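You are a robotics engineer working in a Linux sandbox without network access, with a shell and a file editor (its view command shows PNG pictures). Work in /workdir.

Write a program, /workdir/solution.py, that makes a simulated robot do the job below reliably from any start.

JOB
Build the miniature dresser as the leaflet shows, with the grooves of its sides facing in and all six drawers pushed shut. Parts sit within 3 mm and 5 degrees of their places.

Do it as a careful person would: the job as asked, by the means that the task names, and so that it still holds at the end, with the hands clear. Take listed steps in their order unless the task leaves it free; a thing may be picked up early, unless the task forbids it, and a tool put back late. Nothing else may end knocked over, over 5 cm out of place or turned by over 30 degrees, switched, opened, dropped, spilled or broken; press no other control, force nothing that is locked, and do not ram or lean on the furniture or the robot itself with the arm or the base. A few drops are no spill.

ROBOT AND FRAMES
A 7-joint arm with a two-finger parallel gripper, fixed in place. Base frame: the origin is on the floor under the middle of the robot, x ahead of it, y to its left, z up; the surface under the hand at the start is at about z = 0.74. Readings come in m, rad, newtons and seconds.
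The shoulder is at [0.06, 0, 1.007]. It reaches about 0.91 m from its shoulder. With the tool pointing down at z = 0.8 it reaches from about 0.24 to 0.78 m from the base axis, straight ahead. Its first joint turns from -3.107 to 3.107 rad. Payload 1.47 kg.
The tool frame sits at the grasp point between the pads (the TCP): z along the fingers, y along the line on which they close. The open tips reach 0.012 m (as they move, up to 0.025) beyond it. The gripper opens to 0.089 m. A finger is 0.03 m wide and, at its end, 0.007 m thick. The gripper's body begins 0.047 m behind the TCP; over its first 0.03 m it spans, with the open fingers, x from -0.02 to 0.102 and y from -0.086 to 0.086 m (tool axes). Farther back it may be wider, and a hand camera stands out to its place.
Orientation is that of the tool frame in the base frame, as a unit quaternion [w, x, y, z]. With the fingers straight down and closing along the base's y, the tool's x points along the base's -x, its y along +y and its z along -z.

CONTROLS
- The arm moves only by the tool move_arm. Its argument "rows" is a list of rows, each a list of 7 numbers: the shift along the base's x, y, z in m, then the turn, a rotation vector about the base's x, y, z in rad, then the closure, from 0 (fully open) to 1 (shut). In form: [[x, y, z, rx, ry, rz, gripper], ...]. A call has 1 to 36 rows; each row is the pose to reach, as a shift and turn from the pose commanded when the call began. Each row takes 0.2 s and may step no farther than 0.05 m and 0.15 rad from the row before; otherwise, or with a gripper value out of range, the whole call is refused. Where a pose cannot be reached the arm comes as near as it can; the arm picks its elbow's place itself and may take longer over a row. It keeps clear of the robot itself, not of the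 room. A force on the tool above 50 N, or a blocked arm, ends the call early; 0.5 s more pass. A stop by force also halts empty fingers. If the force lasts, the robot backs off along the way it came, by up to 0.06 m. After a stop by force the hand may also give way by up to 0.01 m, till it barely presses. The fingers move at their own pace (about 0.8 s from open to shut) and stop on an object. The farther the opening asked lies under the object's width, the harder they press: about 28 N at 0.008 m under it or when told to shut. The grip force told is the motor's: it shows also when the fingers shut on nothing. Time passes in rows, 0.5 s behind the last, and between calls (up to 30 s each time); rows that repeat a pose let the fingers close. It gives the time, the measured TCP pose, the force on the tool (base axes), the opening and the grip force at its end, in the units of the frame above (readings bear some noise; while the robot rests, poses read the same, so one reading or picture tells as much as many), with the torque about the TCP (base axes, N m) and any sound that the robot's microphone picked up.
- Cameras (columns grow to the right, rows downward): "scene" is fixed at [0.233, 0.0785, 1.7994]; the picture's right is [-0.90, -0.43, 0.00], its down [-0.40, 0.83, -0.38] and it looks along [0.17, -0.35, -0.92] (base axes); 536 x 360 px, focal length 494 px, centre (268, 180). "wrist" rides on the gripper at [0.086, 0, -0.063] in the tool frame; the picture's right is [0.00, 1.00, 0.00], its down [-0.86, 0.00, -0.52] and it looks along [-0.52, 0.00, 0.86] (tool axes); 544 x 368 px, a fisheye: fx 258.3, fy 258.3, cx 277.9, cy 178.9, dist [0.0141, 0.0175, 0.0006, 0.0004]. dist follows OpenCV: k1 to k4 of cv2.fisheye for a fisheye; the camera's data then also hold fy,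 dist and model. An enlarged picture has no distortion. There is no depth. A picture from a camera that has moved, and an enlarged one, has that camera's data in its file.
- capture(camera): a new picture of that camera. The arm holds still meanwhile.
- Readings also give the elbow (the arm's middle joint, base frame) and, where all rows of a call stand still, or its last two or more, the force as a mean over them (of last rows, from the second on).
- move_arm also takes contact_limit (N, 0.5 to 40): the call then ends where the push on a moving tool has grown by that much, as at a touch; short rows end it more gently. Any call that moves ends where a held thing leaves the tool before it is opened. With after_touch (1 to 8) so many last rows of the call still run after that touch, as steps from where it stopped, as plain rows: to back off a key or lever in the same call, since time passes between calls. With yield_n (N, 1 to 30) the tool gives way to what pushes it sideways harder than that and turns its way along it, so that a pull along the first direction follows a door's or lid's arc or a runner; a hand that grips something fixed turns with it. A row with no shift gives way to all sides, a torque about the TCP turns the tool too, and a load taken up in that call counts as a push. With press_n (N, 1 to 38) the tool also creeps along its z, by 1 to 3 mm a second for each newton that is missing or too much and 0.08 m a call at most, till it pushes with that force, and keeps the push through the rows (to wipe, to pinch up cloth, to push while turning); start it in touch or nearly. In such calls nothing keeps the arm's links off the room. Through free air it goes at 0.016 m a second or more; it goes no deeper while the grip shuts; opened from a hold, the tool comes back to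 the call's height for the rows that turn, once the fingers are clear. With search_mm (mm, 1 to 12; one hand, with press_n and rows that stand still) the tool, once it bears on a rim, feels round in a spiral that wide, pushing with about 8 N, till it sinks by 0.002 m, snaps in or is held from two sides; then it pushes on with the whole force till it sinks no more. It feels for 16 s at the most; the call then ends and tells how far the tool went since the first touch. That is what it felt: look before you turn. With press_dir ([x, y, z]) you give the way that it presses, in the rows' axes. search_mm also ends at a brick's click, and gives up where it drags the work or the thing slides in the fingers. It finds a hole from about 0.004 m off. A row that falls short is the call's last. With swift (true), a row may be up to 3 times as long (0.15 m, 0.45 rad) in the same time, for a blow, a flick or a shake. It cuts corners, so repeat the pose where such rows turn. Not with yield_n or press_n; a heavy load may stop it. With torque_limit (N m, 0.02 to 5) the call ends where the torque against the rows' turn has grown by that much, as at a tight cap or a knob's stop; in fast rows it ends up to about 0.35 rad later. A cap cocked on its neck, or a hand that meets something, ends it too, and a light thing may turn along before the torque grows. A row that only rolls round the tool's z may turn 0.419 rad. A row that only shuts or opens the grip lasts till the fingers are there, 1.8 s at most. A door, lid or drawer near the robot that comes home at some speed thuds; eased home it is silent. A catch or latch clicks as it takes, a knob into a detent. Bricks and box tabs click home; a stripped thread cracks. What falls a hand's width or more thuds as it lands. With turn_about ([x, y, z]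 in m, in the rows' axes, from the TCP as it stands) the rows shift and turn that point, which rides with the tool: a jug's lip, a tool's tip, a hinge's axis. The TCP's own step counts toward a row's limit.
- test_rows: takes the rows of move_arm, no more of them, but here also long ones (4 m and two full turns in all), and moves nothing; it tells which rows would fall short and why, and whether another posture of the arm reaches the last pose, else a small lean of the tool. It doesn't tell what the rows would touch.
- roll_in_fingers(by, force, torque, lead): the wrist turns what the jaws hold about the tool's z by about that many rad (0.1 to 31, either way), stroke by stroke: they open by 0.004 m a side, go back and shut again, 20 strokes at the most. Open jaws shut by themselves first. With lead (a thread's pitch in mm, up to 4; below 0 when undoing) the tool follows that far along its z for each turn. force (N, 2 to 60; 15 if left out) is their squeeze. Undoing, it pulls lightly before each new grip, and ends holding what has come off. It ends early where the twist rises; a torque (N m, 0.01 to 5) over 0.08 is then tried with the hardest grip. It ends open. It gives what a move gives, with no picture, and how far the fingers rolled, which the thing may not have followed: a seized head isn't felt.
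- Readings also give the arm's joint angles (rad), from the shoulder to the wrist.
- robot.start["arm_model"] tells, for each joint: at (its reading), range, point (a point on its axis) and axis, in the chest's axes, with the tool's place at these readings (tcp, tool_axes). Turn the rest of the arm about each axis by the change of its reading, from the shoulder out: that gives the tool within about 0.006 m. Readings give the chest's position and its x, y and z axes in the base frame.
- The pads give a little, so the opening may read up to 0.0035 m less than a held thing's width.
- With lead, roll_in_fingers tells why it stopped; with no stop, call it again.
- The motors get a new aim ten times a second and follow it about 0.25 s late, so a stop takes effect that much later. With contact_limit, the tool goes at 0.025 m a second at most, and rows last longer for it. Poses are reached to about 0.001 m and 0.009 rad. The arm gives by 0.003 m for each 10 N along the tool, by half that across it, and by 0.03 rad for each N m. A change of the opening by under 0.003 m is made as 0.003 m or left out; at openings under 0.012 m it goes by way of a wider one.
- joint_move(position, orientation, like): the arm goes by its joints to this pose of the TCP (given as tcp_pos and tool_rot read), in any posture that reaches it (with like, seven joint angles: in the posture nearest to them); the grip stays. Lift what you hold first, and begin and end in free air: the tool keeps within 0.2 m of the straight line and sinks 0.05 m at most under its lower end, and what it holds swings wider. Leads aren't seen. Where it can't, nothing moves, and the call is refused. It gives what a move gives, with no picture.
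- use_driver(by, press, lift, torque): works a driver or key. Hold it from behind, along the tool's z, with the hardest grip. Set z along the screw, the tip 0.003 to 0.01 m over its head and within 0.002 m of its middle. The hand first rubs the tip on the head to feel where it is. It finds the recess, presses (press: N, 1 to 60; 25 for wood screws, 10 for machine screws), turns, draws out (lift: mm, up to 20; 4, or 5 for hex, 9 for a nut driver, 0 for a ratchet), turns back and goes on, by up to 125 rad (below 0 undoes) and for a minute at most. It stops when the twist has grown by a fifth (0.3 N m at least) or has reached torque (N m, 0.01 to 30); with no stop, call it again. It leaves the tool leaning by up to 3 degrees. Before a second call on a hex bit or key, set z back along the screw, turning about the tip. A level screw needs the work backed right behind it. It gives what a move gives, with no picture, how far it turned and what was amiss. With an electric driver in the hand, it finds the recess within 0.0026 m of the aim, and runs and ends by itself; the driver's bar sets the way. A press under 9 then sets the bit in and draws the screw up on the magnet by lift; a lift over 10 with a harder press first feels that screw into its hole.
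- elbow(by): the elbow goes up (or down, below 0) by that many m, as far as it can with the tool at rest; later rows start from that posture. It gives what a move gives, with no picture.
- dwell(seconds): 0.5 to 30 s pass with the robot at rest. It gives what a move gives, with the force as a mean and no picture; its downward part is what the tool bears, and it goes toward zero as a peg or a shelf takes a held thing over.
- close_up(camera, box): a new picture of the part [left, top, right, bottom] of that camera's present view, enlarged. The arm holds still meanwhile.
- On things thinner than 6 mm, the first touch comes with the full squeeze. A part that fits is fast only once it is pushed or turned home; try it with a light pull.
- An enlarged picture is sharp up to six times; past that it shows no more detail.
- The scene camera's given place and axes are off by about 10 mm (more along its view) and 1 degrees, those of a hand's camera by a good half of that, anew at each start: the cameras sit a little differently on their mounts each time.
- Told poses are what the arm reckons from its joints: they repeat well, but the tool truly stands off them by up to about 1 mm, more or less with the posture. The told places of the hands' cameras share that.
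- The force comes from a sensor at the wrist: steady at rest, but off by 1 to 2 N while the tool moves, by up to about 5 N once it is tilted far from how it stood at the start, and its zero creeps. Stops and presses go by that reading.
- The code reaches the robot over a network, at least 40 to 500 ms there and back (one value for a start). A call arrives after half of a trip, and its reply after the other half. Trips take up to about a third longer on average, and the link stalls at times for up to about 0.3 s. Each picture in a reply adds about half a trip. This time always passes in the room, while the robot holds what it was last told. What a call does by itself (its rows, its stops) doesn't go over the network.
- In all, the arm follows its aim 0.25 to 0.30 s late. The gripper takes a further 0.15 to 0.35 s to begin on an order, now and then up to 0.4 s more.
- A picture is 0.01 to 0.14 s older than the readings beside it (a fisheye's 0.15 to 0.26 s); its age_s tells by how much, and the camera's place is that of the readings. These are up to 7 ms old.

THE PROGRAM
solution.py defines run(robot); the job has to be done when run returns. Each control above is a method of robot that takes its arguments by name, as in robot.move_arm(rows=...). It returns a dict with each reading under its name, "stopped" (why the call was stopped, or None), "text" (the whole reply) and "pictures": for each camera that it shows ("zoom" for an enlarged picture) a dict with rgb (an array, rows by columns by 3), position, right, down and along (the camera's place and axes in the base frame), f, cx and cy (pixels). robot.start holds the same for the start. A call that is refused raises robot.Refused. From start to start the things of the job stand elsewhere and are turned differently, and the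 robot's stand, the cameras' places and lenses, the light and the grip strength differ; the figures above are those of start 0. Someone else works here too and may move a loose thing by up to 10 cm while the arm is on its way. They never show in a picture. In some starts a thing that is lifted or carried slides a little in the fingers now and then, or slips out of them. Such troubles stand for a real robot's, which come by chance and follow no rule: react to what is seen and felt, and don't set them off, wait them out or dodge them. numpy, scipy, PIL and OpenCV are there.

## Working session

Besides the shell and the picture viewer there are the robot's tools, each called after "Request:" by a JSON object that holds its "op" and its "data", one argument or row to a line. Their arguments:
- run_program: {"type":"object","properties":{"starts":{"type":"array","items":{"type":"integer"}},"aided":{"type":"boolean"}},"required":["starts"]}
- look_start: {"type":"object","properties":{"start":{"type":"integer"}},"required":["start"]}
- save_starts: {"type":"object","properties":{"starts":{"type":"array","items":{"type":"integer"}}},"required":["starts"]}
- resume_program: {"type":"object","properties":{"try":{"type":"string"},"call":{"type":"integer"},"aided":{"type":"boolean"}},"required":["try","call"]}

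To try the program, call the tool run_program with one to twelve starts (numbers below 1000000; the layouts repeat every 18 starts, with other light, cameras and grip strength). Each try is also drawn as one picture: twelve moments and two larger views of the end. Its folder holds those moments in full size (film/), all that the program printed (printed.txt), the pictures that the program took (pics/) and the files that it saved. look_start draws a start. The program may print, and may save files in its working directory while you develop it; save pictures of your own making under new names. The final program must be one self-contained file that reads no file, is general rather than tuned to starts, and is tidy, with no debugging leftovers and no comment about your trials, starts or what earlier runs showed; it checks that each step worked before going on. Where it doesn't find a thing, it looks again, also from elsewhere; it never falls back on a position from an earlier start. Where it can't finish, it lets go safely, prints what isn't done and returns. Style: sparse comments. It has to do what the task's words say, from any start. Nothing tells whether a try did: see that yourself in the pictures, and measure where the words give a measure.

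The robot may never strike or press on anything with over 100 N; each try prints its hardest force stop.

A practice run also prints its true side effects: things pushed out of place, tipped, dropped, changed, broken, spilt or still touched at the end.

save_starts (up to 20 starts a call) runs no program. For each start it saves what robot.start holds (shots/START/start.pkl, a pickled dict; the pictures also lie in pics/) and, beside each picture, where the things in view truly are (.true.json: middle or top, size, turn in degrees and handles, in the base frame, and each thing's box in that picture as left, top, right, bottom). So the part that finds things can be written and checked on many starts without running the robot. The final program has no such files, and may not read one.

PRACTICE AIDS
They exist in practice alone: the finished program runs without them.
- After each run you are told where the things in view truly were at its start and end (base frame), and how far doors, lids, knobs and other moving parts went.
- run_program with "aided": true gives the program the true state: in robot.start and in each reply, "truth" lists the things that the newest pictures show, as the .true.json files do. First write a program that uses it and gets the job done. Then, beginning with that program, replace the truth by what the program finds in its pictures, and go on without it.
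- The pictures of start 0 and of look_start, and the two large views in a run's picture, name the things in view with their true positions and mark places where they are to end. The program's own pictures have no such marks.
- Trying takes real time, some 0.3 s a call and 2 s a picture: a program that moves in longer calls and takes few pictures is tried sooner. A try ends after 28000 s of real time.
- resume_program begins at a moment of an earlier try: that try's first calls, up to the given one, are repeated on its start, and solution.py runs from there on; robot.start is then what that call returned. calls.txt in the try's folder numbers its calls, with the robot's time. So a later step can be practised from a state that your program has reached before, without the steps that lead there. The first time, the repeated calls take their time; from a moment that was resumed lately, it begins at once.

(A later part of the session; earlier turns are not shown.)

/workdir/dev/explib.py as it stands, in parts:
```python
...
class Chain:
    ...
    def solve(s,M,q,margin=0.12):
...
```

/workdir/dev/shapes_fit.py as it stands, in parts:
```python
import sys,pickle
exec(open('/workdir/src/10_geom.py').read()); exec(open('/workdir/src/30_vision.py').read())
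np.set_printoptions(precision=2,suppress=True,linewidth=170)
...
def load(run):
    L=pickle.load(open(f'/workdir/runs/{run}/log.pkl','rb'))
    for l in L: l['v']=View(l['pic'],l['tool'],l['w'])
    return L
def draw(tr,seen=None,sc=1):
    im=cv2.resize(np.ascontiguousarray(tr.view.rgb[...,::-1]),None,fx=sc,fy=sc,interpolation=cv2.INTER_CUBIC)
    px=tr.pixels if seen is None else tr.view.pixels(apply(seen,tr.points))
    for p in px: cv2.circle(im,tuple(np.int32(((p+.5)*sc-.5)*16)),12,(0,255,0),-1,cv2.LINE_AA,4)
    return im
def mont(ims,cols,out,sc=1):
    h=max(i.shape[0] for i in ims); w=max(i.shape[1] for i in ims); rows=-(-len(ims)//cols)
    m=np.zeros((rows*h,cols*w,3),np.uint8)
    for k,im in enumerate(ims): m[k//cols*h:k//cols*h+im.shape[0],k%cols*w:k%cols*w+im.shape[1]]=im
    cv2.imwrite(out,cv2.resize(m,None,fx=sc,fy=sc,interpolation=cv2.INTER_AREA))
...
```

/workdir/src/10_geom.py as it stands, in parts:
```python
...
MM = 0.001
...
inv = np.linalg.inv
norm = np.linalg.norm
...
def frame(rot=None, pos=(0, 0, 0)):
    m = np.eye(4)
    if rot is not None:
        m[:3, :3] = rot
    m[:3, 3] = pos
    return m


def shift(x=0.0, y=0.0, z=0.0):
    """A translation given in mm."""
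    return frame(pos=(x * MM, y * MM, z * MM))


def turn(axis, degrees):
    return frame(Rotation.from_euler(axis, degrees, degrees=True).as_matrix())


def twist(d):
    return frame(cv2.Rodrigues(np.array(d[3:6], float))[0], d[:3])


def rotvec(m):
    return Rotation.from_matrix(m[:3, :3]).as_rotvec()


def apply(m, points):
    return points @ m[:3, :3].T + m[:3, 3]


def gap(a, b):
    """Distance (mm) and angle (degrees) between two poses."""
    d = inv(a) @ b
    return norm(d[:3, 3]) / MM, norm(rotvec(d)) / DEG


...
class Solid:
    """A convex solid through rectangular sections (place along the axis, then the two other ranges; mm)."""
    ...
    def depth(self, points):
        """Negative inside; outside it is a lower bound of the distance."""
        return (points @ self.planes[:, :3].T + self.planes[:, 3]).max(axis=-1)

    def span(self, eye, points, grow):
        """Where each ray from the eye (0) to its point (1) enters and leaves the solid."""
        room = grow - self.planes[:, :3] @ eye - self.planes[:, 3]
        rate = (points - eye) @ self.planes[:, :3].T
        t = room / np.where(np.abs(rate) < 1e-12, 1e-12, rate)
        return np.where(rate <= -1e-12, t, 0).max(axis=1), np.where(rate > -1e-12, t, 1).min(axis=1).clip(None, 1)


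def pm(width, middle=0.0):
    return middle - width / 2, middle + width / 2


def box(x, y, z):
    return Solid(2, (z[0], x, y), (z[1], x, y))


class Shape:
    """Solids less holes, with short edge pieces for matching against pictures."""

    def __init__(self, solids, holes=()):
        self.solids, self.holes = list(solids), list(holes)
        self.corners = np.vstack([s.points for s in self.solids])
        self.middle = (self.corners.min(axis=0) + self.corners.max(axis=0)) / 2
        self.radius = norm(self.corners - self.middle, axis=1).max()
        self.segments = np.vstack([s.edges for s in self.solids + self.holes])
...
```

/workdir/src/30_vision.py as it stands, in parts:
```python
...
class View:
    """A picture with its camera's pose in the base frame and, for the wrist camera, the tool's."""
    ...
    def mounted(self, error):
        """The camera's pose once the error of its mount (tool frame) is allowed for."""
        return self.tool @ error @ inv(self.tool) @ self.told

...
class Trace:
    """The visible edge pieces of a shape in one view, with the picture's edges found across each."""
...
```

View /workdir/tmp/m.png

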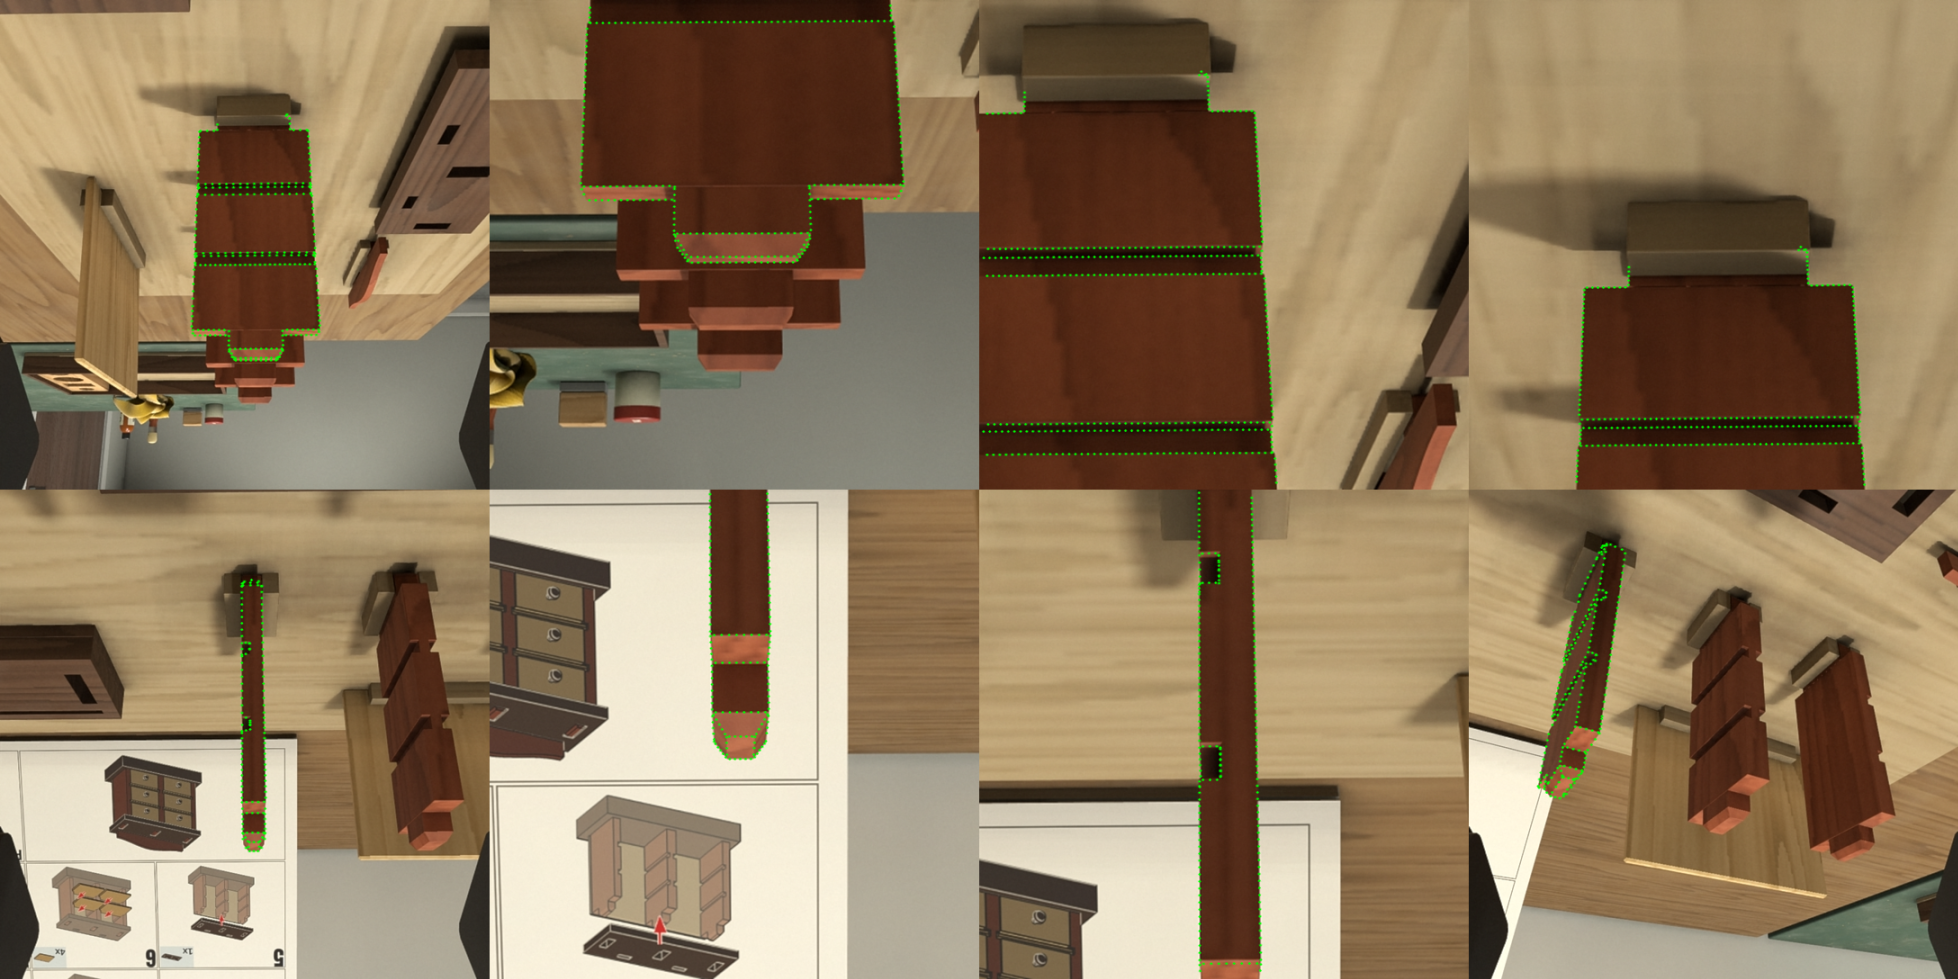

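```bash
cd /workdir; python3 tmp/fit2.py drawer | tail -22; cp tmp/m.png tmp/m2.png; python3 tmp/fit2.py rail; python3 -c "
import cv2,numpy as np
a=cv2.imread('tmp/m2.png');b=cv2.imread('tmp/m.png');cv2.imwrite('tmp/m.png',cv2.resize(np.vstack([a,b]),None,fx=.85,fy=.85,interpolation=cv2.INTER_AREA))"
```

```text
32 [-0.18  2.24 -2.21  6.94  2.79  1.01] 0.66
33 [-1.95  0.16 -1.22 -7.86 -6.22  2.48] 0.71
34 [-0.8  -0.37 -0.11 11.68 -8.92  0.63] 0.79
35 [ 0.35  0.38 -0.27  7.03  2.16  0.99] 0.71
36 [-1.25 -0.47 -1.18  6.63 -8.02 -4.28] 0.78
37 [ 0.32  0.72 -0.37 -6.11 -7.19 -5.87] 0.77
22 [ 0.12 -0.67 -0.01  8.82  1.01  1.85] 0.78
23 [ 0.25 -0.84  0.43 -3.14  3.29 -0.07] 0.8
drawer [51.   47.96 25.87  1.53  1.48  2.28  2.98  4.89  4.61 13.    4.    8.  ] 
   sd [0.   0.01 0.01 0.01 0.01 0.01 0.01 0.01 0.01 1.   1.   1.  ] rms 0.24358265801508683 support [0.76 0.8  0.86 0.78 0.86 0.89 0.83 0.91]
[ 0.07  1.21 -1.36]
[-1.69  0.22 -0.98]
[-0.8  -0.33 -0.  ]
[ 0.11  0.43 -0.04]
[-1.16 -0.41 -1.  ]
[ 0.33  0.91 -0.22]
28 [ -0.14  -0.5    0.25   5.94 -11.84   7.35] 0.61
29 [-0.21 -0.59  0.03  4.35  1.31  7.09] 0.49
30 [-1.73 -1.08  0.2  -5.93  6.22  8.6 ] 0.8
31 [-0.07  0.05  0.69 19.35 -4.76  0.23] 0.52
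shelf [57.41 48.    4.54  1.24  1.21  1.81] 
   sd [0.02 0.   0.02 0.03 0.01 0.01] rms 0.09244543155142326 support [0.82 0.73 0.85 0.86]
13 [-0.6  -0.72 -1.85  3.73  0.31  1.31] 0.48
14 [-0.52 -0.78 -1.89  1.31 -0.12  1.46] 0.47
15 [-1.46 -2.85 -0.56  0.95  0.72  2.27] 0.84
rail [124.     5.07   9.    31.67  13.83  21.08  17.82  15.53  13.4   11.    11.6   11.63] 
   sd [0.   0.03 1.   0.13 0.1  0.14 0.16 0.06 0.05 0.05 0.1  0.06] rms 0.2640883545913708 support [0.65 0.63 0.85]
26 [-1.39 -1.84  0.54  6.71 -2.78  0.37] 0.66
27 [-1.91 -1.7   0.54  9.42 -3.75  0.58] 0.61
16 [-0.4  -4.1  -1.14 -1.84 -7.73  6.87] 0.64
25 [ -2.23   0.3   -1.9   19.13  -7.37 -21.  ] 0.45
13 [ 0.91 -1.81  0.77 -9.81 -1.71 -1.37] 0.58
16 [ -1.96  -0.76  -0.12  -9.72 -16.5  -31.94] 0.48
19 [ 0.57  1.56  0.04 19.73 -3.15  1.86] 0.58
back [130.     3.94 103.44   0.85   1.63] 
   sd [0.   0.02 0.22 0.01 0.05] rms 0.3108291489616615 support [0.68 0.73 0.73 0.53 0.7  0.55 0.64]
```

View /workdir/tmp/m.png

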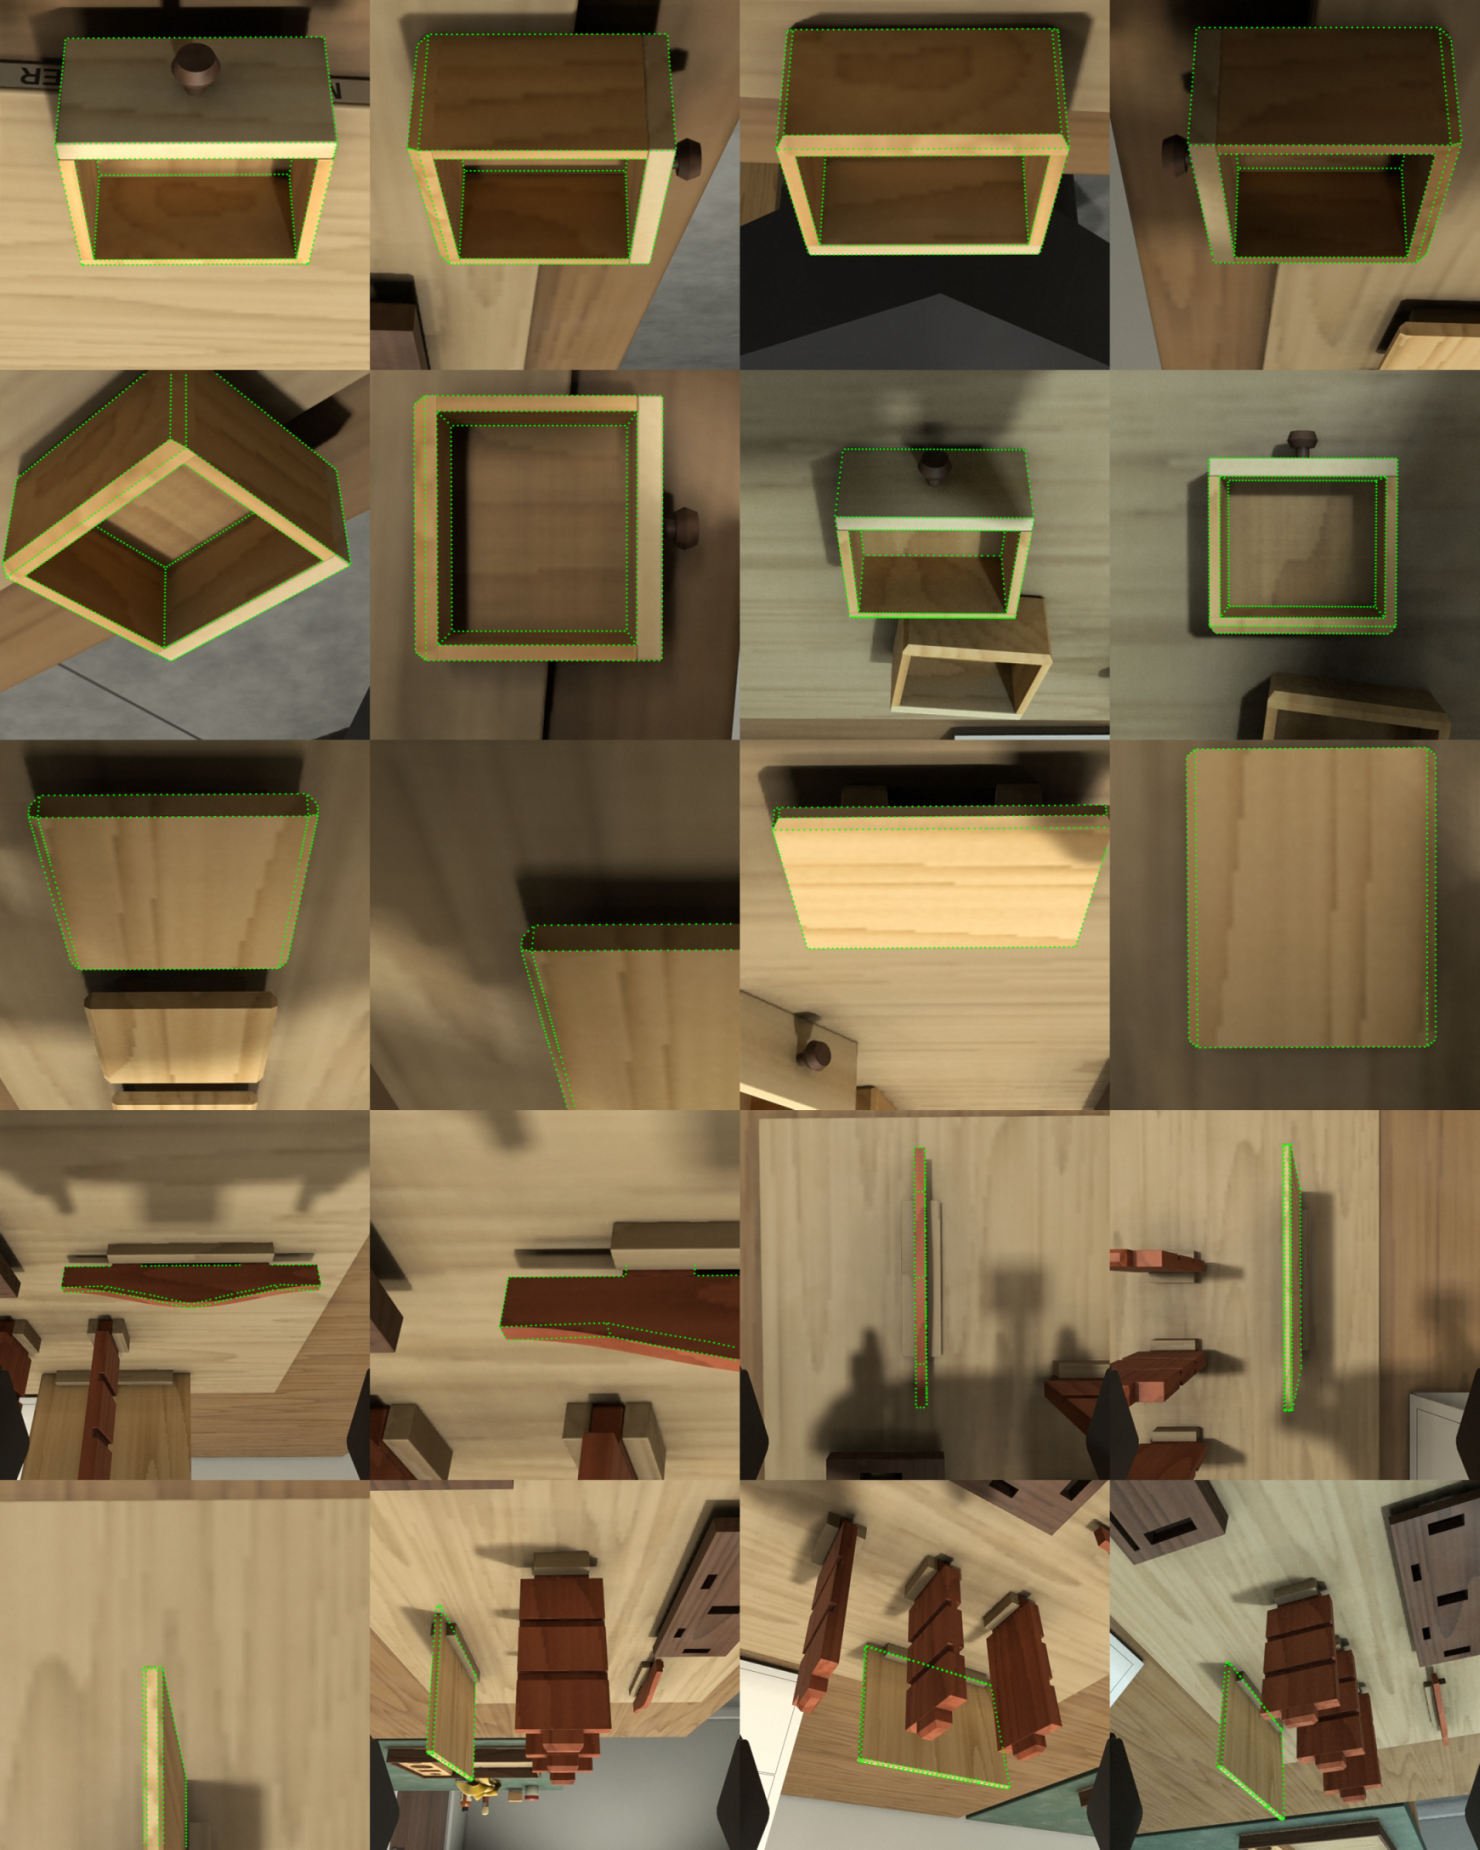

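```bash
cd /workdir
sed -i 's/^rail0=.*/rail0=[124,5,9,31,14,21,20.4,18.7,16.4,14,12.2,11.6]/' dev/shapes_fit.py; python3 tmp/fit2.py rail | head -5
cat > tmp/leaf.py <<'E'
exec(open('dev/shapes_fit.py').read())
import json
def kitof(i):
    for c in ('scene','wrist'):
        for t in json.load(open(f'shots/{i}/pics/000_{c}.true.json'))['things']:
            if t['name']=='dresser top': return frame(pos=(*t['centre'][:2],0.749))@turn('z',t['yaw'])@shift(175,155,20)
def ray(i,uv):
    p=pickle.load(open(f'shots/{i}/start.pkl','rb'))['pictures']['scene']; v=View(p); C=inv(kitof(i))@v.told
    d=C[:3,:3]@np.r_[(np.array(uv)-v.centre)/v.f,1]; return C[:3,3],d/norm(d)
obs={'TL':{0:(78,50),8:(63,73),2:(90,31),12:(33,129),17:(25,107),11:(70,92),14:(60,73),4:(268,14)},
'TR':{8:(225,45),12:(165,44),17:(154,44),11:(248,20),14:(240,4),4:(365,81),9:(185,40)},
'BL':{0:(130,170),8:(115,208),12:(117,226),17:(126,227),11:(129,188),14:(119,184),4:(234,106)},
'BR':{0:(298,118),8:(256,165),12:(216,138),17:(210,135),11:(277,124),14:(271,119),4:(320,169)}}
for k,o in obs.items():
    A=np.zeros((3,3));b=np.zeros(3)
    for i,uv in o.items():
        c,d=ray(i,uv); M=np.eye(3)-np.outer(d,d); A+=M;b+=M@c
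    print(k,np.linalg.solve(A,b)*1000)
for k,o in {'board FL':{0:(105,340),2:(77,318),3:(73,289),11:(105,349),14:(85,351),13:(103,341)},'board FR':{0:(472,212),2:(448,224),3:(468,254),11:(414,200)},'board RL':{0:(75,202),2:(55,181),3:(82,154),11:(60,232),13:(70,204)},'board RR':{0:(427,99),2:(404,99),11:(362,86),13:(411,93),14:(336,94)}}.items():
    P=[]
    for i,uv in o.items():
        c,d=ray(i,uv); P.append(c+d*(-.02-c[2])/d[2])
    print(k,np.mean(P,0)*1000,np.std(P,0)*1000)
L=load('004_start13'); D=twist(np.load('tmp/D1.npy')); K=frame(pos=(0.312,0.225,0.749))@turn('z',-90)@shift(175,155,20)
def back(i,uv,z):
    v=L[i]['v']; C=inv(K)@v.mounted(D); d=C[:3,:3]@np.r_[(np.array(uv)-v.centre)/v.f,1]; return (C[:3,3]+d*(z/1000-C[2,3])/d[2])*1000
print('rear',back(2,(272,483),-20),'leaf foot',back(2,(272,526),-29),'front',back(7,(272,66),-20),'leaf right',back(20,(199,392),-29),'leaf left',back(15,(242,246),-29))
def hand(w):
    h=w/2; tip=12+np.sqrt(55**2-(h-9)**2)-42; s=[]
    for g in(-1,1):
        r=lambda a,b:sorted((g*a,g*b))
        s+=[box(pm(30),r(h,h+7),(tip-20,tip)),box(pm(30),r(h,h+13),(tip-45,tip-20)),Solid(2,(tip-38,pm(36),r(h+4,h+17)),(tip-55,pm(36),r(h+4,h+34)),(-50,pm(36),r(h+4,h+40)))]
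    return Shape(s+[box(pm(40),pm(100),(-77,-47))])
ims=[]
for l in (L[-6],L[-4],L[-2]):
    v=l['v']; S=inv(v.mounted(D))@v.tool; ims.append(draw(Trace(v,hand(l['w']*1000),S,[],2),None,2)[330:])
mont(ims,1,'tmp/m.png')
E
python3 tmp/leaf.py
```

```text
13 [-0.57 -0.91 -1.65  1.75  1.28  2.3 ] 0.95
14 [-0.98 -1.95 -1.14 -3.06 -5.68 -3.75] 0.91
15 [-1.45 -2.84 -1.05  0.62  0.63  2.29] 0.84
rail [124.     5.     9.    31.06  13.97  20.97  20.44  18.69  16.42  14.11  12.39  11.79] 
   sd [0.   0.03 1.   0.46 0.9  0.1  0.08 0.06 0.05 0.05 0.05 0.06] rms 0.1813668547989608 support [0.97 0.96 0.86]
TL [-237.03  276.5   254.04]
TR [178.8  269.29 252.78]
BL [-235.75  113.28    5.36]
BR [174.72 127.36 -10.47]
board FL [-405.35 -221.37  -20.  ] [ 8.68 10.06  0.  ]
board FR [ 430.26 -222.36  -20.  ] [ 2.56 10.77  0.  ]
board RL [-407.68   90.7   -20.  ] [13.18 10.17  0.  ]
board RR [449.65  90.29 -20.  ] [27.35 13.38  0.  ]
rear [ -6.98  97.48 -20.  ] leaf foot [ -6.94 120.82 -29.  ] front [-170.58 -222.68  -20.  ] leaf right [237.9  135.86 -29.  ] leaf left [-159.51   35.87  -29.  ]
```

View /workdir/tmp/m.png

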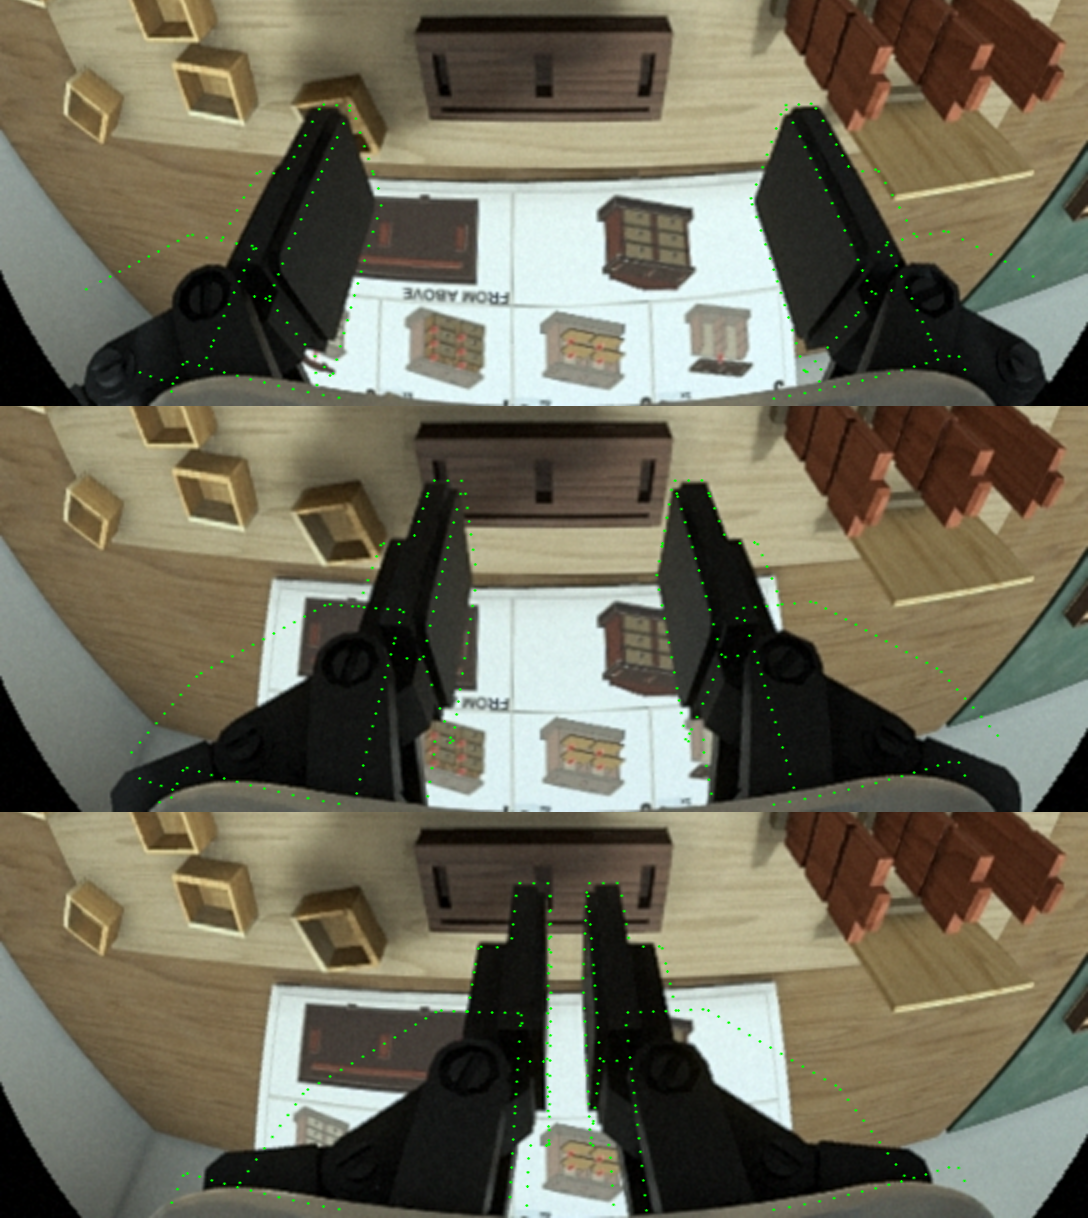

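```bash
cd /workdir
cat > src/20_parts.py <<'E'
# ---------------------------------------------------------------- the kit and the hand (mm)
# The dresser's frame lies in the middle of the base's top: x to the right, y to the back, z up.

BOARD, TABLE = -20.0, -29.0
HEIGHT, GROOVES, GROOVE = 90.2, (29.5, 61.2), 5.1
DOWN = frame([[0, -1, 0], [-1, 0, 0], [0, 0, -1]])
CAMERA = frame([[0, -0.856, -0.517], [1, 0, 0], [0, -0.517, 0.856]], (0.086, 0, -0.063))


def panel(thick, faces):
    return Shape([box(pm(thick), pm(48), (0, HEIGHT)),
                  Solid(2, (-12.8, pm(thick - 4), pm(28)), (-9.8, pm(thick), pm(32)), (0, pm(thick), pm(32))),
                  Solid(2, (HEIGHT, pm(thick), pm(20)), (HEIGHT + 7, pm(thick), pm(20)),
                        (HEIGHT + 10, pm(thick - 4), pm(16)))],
                 [box(pm(3, s * (thick - 3) / 2), pm(48), pm(GROOVE, z)) for s in faces for z in GROOVES])


def rail():
    xs = np.linspace(-62, 62, 13)
    tops = 16.4 + 4.6 * np.cos(xs * np.pi / 62)
    return Shape([Solid(0, (a, pm(5), (0, h)), (b, pm(5), (0, k))) for a, b, h, k in zip(xs, xs[1:], tops, tops[1:])]
                 + [Solid(2, (-8, pm(11.4, x), pm(2.4)), (-6, pm(14, x), pm(5)), (0, pm(14, x), pm(5)))
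                    for x in (-31, 31)])


MORTISES = ((-61, 8.5), (0, 10.5), (61, 8.5))
BASE = Shape([box(pm(148), pm(66), (BOARD, 0))],
             [box(pm(w, x), pm(32.5, -3), (-14, 0)) for x, w in MORTISES] + [box(pm(130.6), pm(4.5, 23.6), (-12, 0))])
SIDE, DIVIDER, RAIL = panel(8, [1]), panel(10, [-1, 1]), rail()
BACK = Shape([Solid(2, (0, pm(128.3), pm(2.3)), (1.6, pm(130), pm(4)), (100.4, pm(130), pm(4)),
                    (102, pm(130), pm(2.3)))])
TOP = Shape([box(pm(144), pm(58), (0, 9))],
            [box(pm(w, x), pm(20.5, -2), (0, 9)) for x, w in MORTISES]
            + [box(pm(14.5, x), pm(5.5, 19), (0, 9)) for x in (-31, 31)])
SHELF = Shape([Solid(1, (-24, pm(55), pm(2.1)), (-22.2, pm(57.4), pm(4.5)), (22.2, pm(57.4), pm(4.5)),
                     (24, pm(55), pm(2.1)))])
DRAWER = Shape([Solid(1, (-24, pm(51), (0, 26)), (21.75, pm(51), (0, 26)), (24, pm(48), (1.5, 24.5)))],
               [box(pm(45), (-19.1, 19.4), (3, 26))])
KNOB = Shape([box(pm(8), (-32, -24), pm(8, 13))])
LEAFLET = Solid(2, (TABLE, pm(640), (110, 320)), (275, pm(640), (275, 320)))


def tip(opening):
    """How far the fingertips reach beyond the TCP at this opening."""
    return np.sqrt(55 ** 2 - (opening / 2 - 9) ** 2) - 30


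class Hand(Body):
    """Fingers, gripper, camera and wrist at one opening, in the tool's frame."""

    made = {}

    def __init__(self, opening):
        end, solids = tip(opening), []
        for s in (-1, 1):
            def out(a, b):
                return sorted((s * (opening / 2 + a), s * (opening / 2 + b)))
            solids += [box(pm(30), out(0, 7), (end - 20, end)), box(pm(30), out(0, 13), (end - 42, end - 20)),
                       box(pm(36), out(2, 19), (-50, end - 39)), box(pm(24), out(2, 34), (-62, end - 52))]
        super().__init__(solids + [box(pm(40), pm(max(110, opening + 84)), (-77, -47)),
                                   box((20, 102), pm(44), (-90, -47)), box(pm(84), pm(120), (-150, -77)),
                                   box(pm(130), pm(130), (-320, -150))])

    @classmethod
    def at(cls, opening):
        key = round(opening)
        if key not in cls.made:
            cls.made[key] = cls(key)
        return cls.made[key]


E
python3 - <<'E'
s=open('/workdir/src/10_geom.py').read()
a=s.index('class Shape:')
s=s[:a]+'''class Body:
    """Convex solids less holes."""

    def __init__(self, solids, holes=()):
        self.solids, self.holes = list(solids), list(holes)
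        self.corners = np.vstack([s.points for s in self.solids])
        self.low, self.high = self.corners.min(axis=0), self.corners.max(axis=0)
        self.middle = (self.low + self.high) / 2
        self.radius = norm(self.corners - self.middle, axis=1).max()

    def distance(self, points):
        """A lower bound of the points' least distance from the solids, in mm."""
        near = points[((points > self.low - 0.03) & (points < self.high + 0.03)).all(axis=1)]
        return min(30.0, *(s.depth(near).min() / MM for s in self.solids)) if len(near) else 30.0

    def contains(self, points):
        inside = np.any([s.depth(points) < 1e-7 for s in self.solids], axis=0)
        for hole in self.holes:
            inside &= hole.depth(points) > 0
        return inside

    def hides(self, eye, points):
        """Which points this body hides from the eye (all in its own frame)."""
        hidden = np.zeros(len(points), bool)
        cuts = [h.span(eye, points, 0.05 * MM) for h in self.holes]
        for solid in self.solids:
            a, b = solid.span(eye, points, -0.05 * MM)
            inside = b - a
            for c, d in cuts:
                inside = inside - (np.minimum(b, d) - np.maximum(a, c)).clip(0)
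            hidden |= inside > 1e-4
        return hidden


class Shape(Body):
    """A body with short edge pieces for matching against pictures, and surface points for clearance."""

    def __init__(self, solids, holes=()):
        super().__init__(solids, holes)
        segments = np.vstack([s.edges for s in self.solids + self.holes])
        lengths = norm(segments[:, 1] - segments[:, 0], axis=1)
        counts = np.ceil(lengths / MM - 1e-6).astype(int)
        edge = np.repeat(np.arange(len(counts)), counts)
        rank = np.concatenate([np.arange(n) for n in counts])
        share = (rank + 0.5) / counts[edge]
        along = (segments[edge, 1] - segments[edge, 0]) / lengths[edge, None]
        points = segments[edge, 0] + along * (share * lengths[edge])[:, None]
        u = np.cross(along, [0.36, 0.48, 0.8])
        u /= norm(u, axis=1)[:, None]
        angles = np.arange(32) * np.pi / 16 + 0.05
        around = u[:, None] * np.cos(angles)[:, None] + np.cross(along, u)[:, None] * np.sin(angles)[:, None]
        wood = self.contains(points[:, None] + 0.08 * MM * around)
        bend = np.abs(wood.mean(axis=1) - 0.5) * 360
        keep = (bend > 15) & (bend < 170)
        keep &= np.isin(np.arange(len(keep)), np.unique(points.round(6), axis=0, return_index=True)[1])
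        self.points, self.along, self.around, self.wood = points[keep], along[keep], around[keep], wood[keep]
        self.rank, self.bend = (rank - counts[edge] // 2)[keep], bend[keep]
        self.edge, self.share = edge[keep], share[keep]
        grid = np.stack(np.meshgrid(*(np.linspace(a, b, 2 + int((b - a) / (6 * MM)))
                                      for a, b in zip(self.low, self.high))), axis=-1).reshape(-1, 3)
        self.skin = np.vstack([self.corners, self.points[self.rank % 4 == 0], grid[self.contains(grid)]])


'''
open('/workdir/src/10_geom.py','w').write(s)
E
cat > src/40_arm.py <<'E'
# ---------------------------------------------------------------- the arm

class Trouble(Exception):
    """A step didn't work out; the caller looks again and retries."""


class Chain:
    """The arm's kinematics, for choosing postures."""

    def __init__(self, start):
        model = start["arm_model"]
        chest = frame(np.transpose(start["chest axes"]), start["chest position"])
        self.at, (self.low, self.high) = np.array(model["at"]), np.transpose(model["range"])
        self.points, self.axes = apply(chest, np.array(model["point"])), np.array(model["axis"]) @ chest[:3, :3].T
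        self.axes /= norm(self.axes, axis=1)[:, None]
        self.tool = chest @ frame(Rotation.from_matrix(np.transpose(model["tool_axes"])).as_matrix(), model["tcp"])
        self.shoulder = self.points[0]

    def forward(self, joints):
        m, points, axes = np.eye(4), [], []
        for point, axis, angle in zip(self.points, self.axes, joints - self.at):
            points.append(apply(m, point))
            axes.append(m[:3, :3] @ axis)
            rot = cv2.Rodrigues(axis * angle)[0]
            m = m @ frame(rot, point - rot @ point)
        return m @ self.tool, np.array(points), np.array(axes)

    def solve(self, goal, seed, margin=0.1):
        """Joints for the pose, with the elbow as upright as the limits allow; None if out of reach."""
        low, high = self.low + margin, self.high - margin
        low[3] = 0.62
        q, lean = np.clip(seed, low, high), 0.004 * np.array([0, 0, 1, 0, 0.5, 0, 0])
        for _ in range(40):
            pose, points, axes = self.forward(q)
            miss = np.r_[goal[:3, 3] - pose[:3, 3], 0.3 * cv2.Rodrigues(goal[:3, :3] @ pose[:3, :3].T)[0][:, 0]]
            rates = np.vstack([np.cross(axes, pose[:3, 3] - points).T, 0.3 * axes.T, np.diag(lean)])
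            wanted, free = np.r_[miss, -lean * q], np.ones(7, bool)
            for _ in range(3):
                j = rates * free
                d = np.linalg.solve(j.T @ j + 1e-4 * np.eye(7), j.T @ wanted)
                stuck = free & ((q <= low) & (d < 0) | (q >= high) & (d > 0))
                if not stuck.any():
                    break
                free &= ~stuck
            q = np.clip(q + d * min(1.0, 0.5 / max(np.abs(d).max(), 1e-9)), low, high)
            if np.abs(d).max() < 3e-3:
                break
        return q if norm(miss) < 2 * MM and abs(q[2]) < 1.3 else None

    def postures(self, goal):
        wrist = goal[:3, 3] - 0.25 * goal[:3, 2] - self.shoulder
        if norm(wrist) > 0.75:
            return []
        seed = np.array([np.arctan2(wrist[1], wrist[0]), 0, 0, 1.6, 0, 1.5, 0])
        x = self.forward(seed)[0][:3, :3].T @ goal[:3, 0]
        roll = np.arctan2(x[1], x[0])
        rolls = [roll] if abs(roll) < 2.4 else [roll, roll - np.sign(roll) * 2 * np.pi]
        found = [self.solve(goal, np.r_[seed[:6], r]) for r in rolls]
        return sorted((q for q in found if q is not None), key=lambda q: abs(q[2]) + 0.5 * abs(q[6]))


def between(a, b, share):
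    rot = cv2.Rodrigues(rotvec(b @ inv(a)) * share)[0]
    return frame(rot @ a[:3, :3], a[:3, 3] + (b[:3, 3] - a[:3, 3]) * share)


class Arm:
    def __init__(self, robot):
        self.robot, self.chain = robot, Chain(robot.start)
        self.closure, self.mount = 0.0, np.eye(4)
        self.read(robot.start)
        self.aim = self.pose

    def read(self, reply):
        w, x, y, z = reply["tool_rot"]
        self.pose = frame(Rotation.from_quat([x, y, z, w]).as_matrix(), reply["tcp_pos"])
        self.opening = reply["gripper_width"] / MM
        self.joints, self.force = np.array(reply["joint angles"]), np.array(reply["wrist_force"])
        self.stopped = reply["stopped"]

    def move(self, *legs, touch=None, rest=0):
        """Straight moves; a leg is (pose, mm for each row). True if the last pose was reached."""
        path, last = [], self.aim
        for goal, pace in legs:
            length, angle = gap(last, goal)
            count = max(1, int(np.ceil(max(length / pace, angle / min(8.0, max(1.0, 0.4 * pace))))))
            path += [between(last, goal, (k + 1) / count) for k in range(count)]
            last = goal
        path += [last] * rest
        options = {"contact_limit": float(touch)} if touch else {}
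        for first in range(0, len(path), 36):
            part = path[first:first + 36]
            if gap(self.aim, part[-1])[1] > 170:
                raise Trouble("a turn is too wide for one move")
            rows = [[*(p[:3, 3] - self.aim[:3, 3]), *rotvec(p @ inv(self.aim)), self.closure] for p in part]
            self.read(self.robot.move_arm(rows=np.array(rows).tolist(), **options))
            self.aim = part[-1]
            length, angle = gap(self.aim, self.pose)
            if self.stopped or length > 4 or angle > 2.5:
                self.aim = self.pose
                return False
        return True

    def go(self, goal, pace=30, **options):
        if not self.move((goal, pace), **options):
            raise Trouble(f"the arm didn't get there ({self.stopped or 'out of reach'})")

    def grip(self, opening):
        self.closure = float(np.clip(1 - opening / 88.9, 0, 1))
        self.move((self.aim, 1))

    def swing(self, goal, joints):
        x, y, z, w = Rotation.from_matrix(goal[:3, :3]).as_quat()
        try:
            self.read(self.robot.joint_move(position=goal[:3, 3].tolist(), orientation=np.array([w, x, y, z]).tolist(),
                                            like=joints.tolist()))
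        except self.robot.Refused as reason:
            raise Trouble(f"the arm can't swing there ({reason})") from None
        self.aim = goal
        if self.stopped or gap(goal, self.pose)[0] > 5:
            self.aim = self.pose
            raise Trouble(f"the arm's swing ended early ({self.stopped})")

    def view(self, picture):
        view = View(picture, self.pose, self.opening)
        view.pose = view.mounted(self.mount)
        return view

    def look(self):
        return self.view(self.robot.capture(camera="wrist")["pictures"]["wrist"])

    def look_at(self, points, margin=6):
        """An enlarged wrist picture of these points, with a margin in mm."""
        lens = View(self.robot.start["pictures"]["wrist"])
        seen = apply(inv(self.pose @ self.mount @ CAMERA), points)
        pixels = lens.pixels(seen).clip([4, 4], lens.size - [5, 14])
        middle = (pixels.min(axis=0) + pixels.max(axis=0)) / 2
        half = np.ptp(pixels, axis=0).max() / 2 + lens.f * margin * MM / norm(seen, axis=1).min()
        half = np.minimum(np.clip(half, 46, 170), np.minimum(middle, lens.size - middle))
        area = np.rint(np.r_[middle - half, middle + half]).astype(int).tolist()
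        return self.view(self.robot.close_up(camera="wrist", box=area)["pictures"]["zoom"])


E
cat > dev/exp4.py <<'E'
import time,pickle
np.set_printoptions(precision=2,suppress=True,linewidth=170)
def run(robot):
    for b in ([200,280,340,366],[200,250,340,366],[10,10,530,360],[150,20,400,300],[250,100,300,300],[-20,100,100,220],[200,300,300,400],[260,170,290,200]):
        try:
            r=robot.close_up(camera='wrist',box=b); p=r['pictures']['zoom']; print(b,r['text'],p['rgb'].shape,p['f'],p['cx'],p['cy'],p['along'],p['right'])
        except robot.Refused as e: print(b,e)
E
cat src/10_geom.py src/20_parts.py src/30_vision.py src/40_arm.py dev/exp4.py > solution.py; time python3 -c "import solution"
```

```text
real	0m0.841s
user	0m0.820s
sys	0m0.092s
```

Request:
{"op": "run_program", "data": {
  "starts": [13],
  "aided": true
}}

```text
start 13: the program ran to its end; ended at 4 s after 8 calls; force stops 0; side effects: none; picture: runs/007_start13/film.png
truly, at the start (base frame, m): dresser side middle [0.415, 0.2, 0.805], turned -90.0 degrees; dresser divider middle [0.415, 0.265, 0.805], turned -90.0 degrees; dresser side middle [0.415, 0.33, 0.805], turned 90.0 degrees; dresser back middle [0.502, 0.32, 0.8], turned -90.0 degrees; dresser top middle [0.312, 0.225, 0.762], turned -90.0 degrees; gallery rail middle [0.33, 0.385, 0.763], turned -90.0 degrees; drawer shelf middle [0.31, -0.085, 0.76], turned -90.0 degrees; drawer shelf middle [0.31, -0.165, 0.76], turned -90.0 degrees; drawer shelf middle [0.31, -0.245, 0.76], turned -90.0 degrees; drawer shelf middle [0.31, -0.325, 0.76], turned -90.0 degrees; miniature drawer middle [0.509, -0.095, 0.762], turned 12.0 degrees; miniature drawer middle [0.486, -0.187, 0.762], turned 83.0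 degrees; miniature drawer middle [0.511, -0.354, 0.762], turned -42.0 degrees; miniature drawer middle [0.272, -0.004, 0.762], turned 178.0 degrees; miniature drawer middle [0.411, -0.2, 0.762], turned -90.0 degrees; miniature drawer middle [0.383, -0.349, 0.762], turned 75.0 degrees
truly, at the end (base frame, m): dresser side middle [0.415, 0.2, 0.805], turned -90.0 degrees; dresser divider middle [0.415, 0.265, 0.805], turned -90.0 degrees; dresser side middle [0.415, 0.33, 0.805], turned 90.0 degrees; dresser back middle [0.502, 0.32, 0.8], turned -90.0 degrees; dresser top middle [0.312, 0.225, 0.762], turned -90.0 degrees; gallery rail middle [0.33, 0.385, 0.763], turned -90.0 degrees; drawer shelf middle [0.31, -0.085, 0.76], turned -90.0 degrees; drawer shelf middle [0.31, -0.165, 0.76], turned -90.0 degrees; drawer shelf middle [0.31, -0.245, 0.76], turned -90.0 degrees; drawer shelf middle [0.31, -0.325, 0.76], turned -90.0 degrees; miniature drawer middle [0.509, -0.095, 0.762], turned 12.0 degrees; miniature drawer middle [0.486, -0.187, 0.762], turned 83.0 degrees; miniature drawer middle [0.511, -0.354, 0.762], turned -42.0 degrees; miniature drawer middle [0.272, -0.004, 0.762], turned 178.0 degrees; miniature drawer middle [0.411, -0.2, 0.762], turned -90.0 degrees; miniature drawer middle [0.383, -0.349, 0.762], turned 75.0 degrees
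[200, 280, 340, 366] 3.14 times; it has an f, cx and cy of its own (544, 544, 3) 811.2 304.2 -260.5 [ 0.52 -0.   -0.86] [-0.  1. -0.]
[200, 250, 340, 366] 3.14 times; it has an f, cx and cy of its own (544, 544, 3) 811.2 304.2 -208.0 [ 0.52 -0.   -0.86] [-0.  1. -0.]
[10, 10, 530, 360] 0.49 times; it has an f, cx and cy of its own (544, 544, 3) 126.9 271.8 271.8 [ 0.52 -0.   -0.86] [-0.  1. -0.]
[150, 20, 400, 300] 1.60 times; it has an f, cx and cy of its own (544, 544, 3) 412.8 278.7 316.7 [ 0.52 -0.   -0.86] [-0.  1. -0.]
[250, 100, 300, 300] 2.56 times; it has an f, cx and cy of its own (544, 544, 3) 661.2 279.8 208.9 [ 0.52 -0.   -0.86] [-0.  1. -0.]
[-20, 100, 100, 220] -20 is not a number from 0 to 544
[200, 300, 300, 400] 400 is not a number from 0 to 368
[260, 170, 290, 200] 7.86 times; it has an f, cx and cy of its own (544, 544, 3) 2029.4 295.1 223.8 [ 0.52 -0.   -0.86] [-0.  1. -0.]
```

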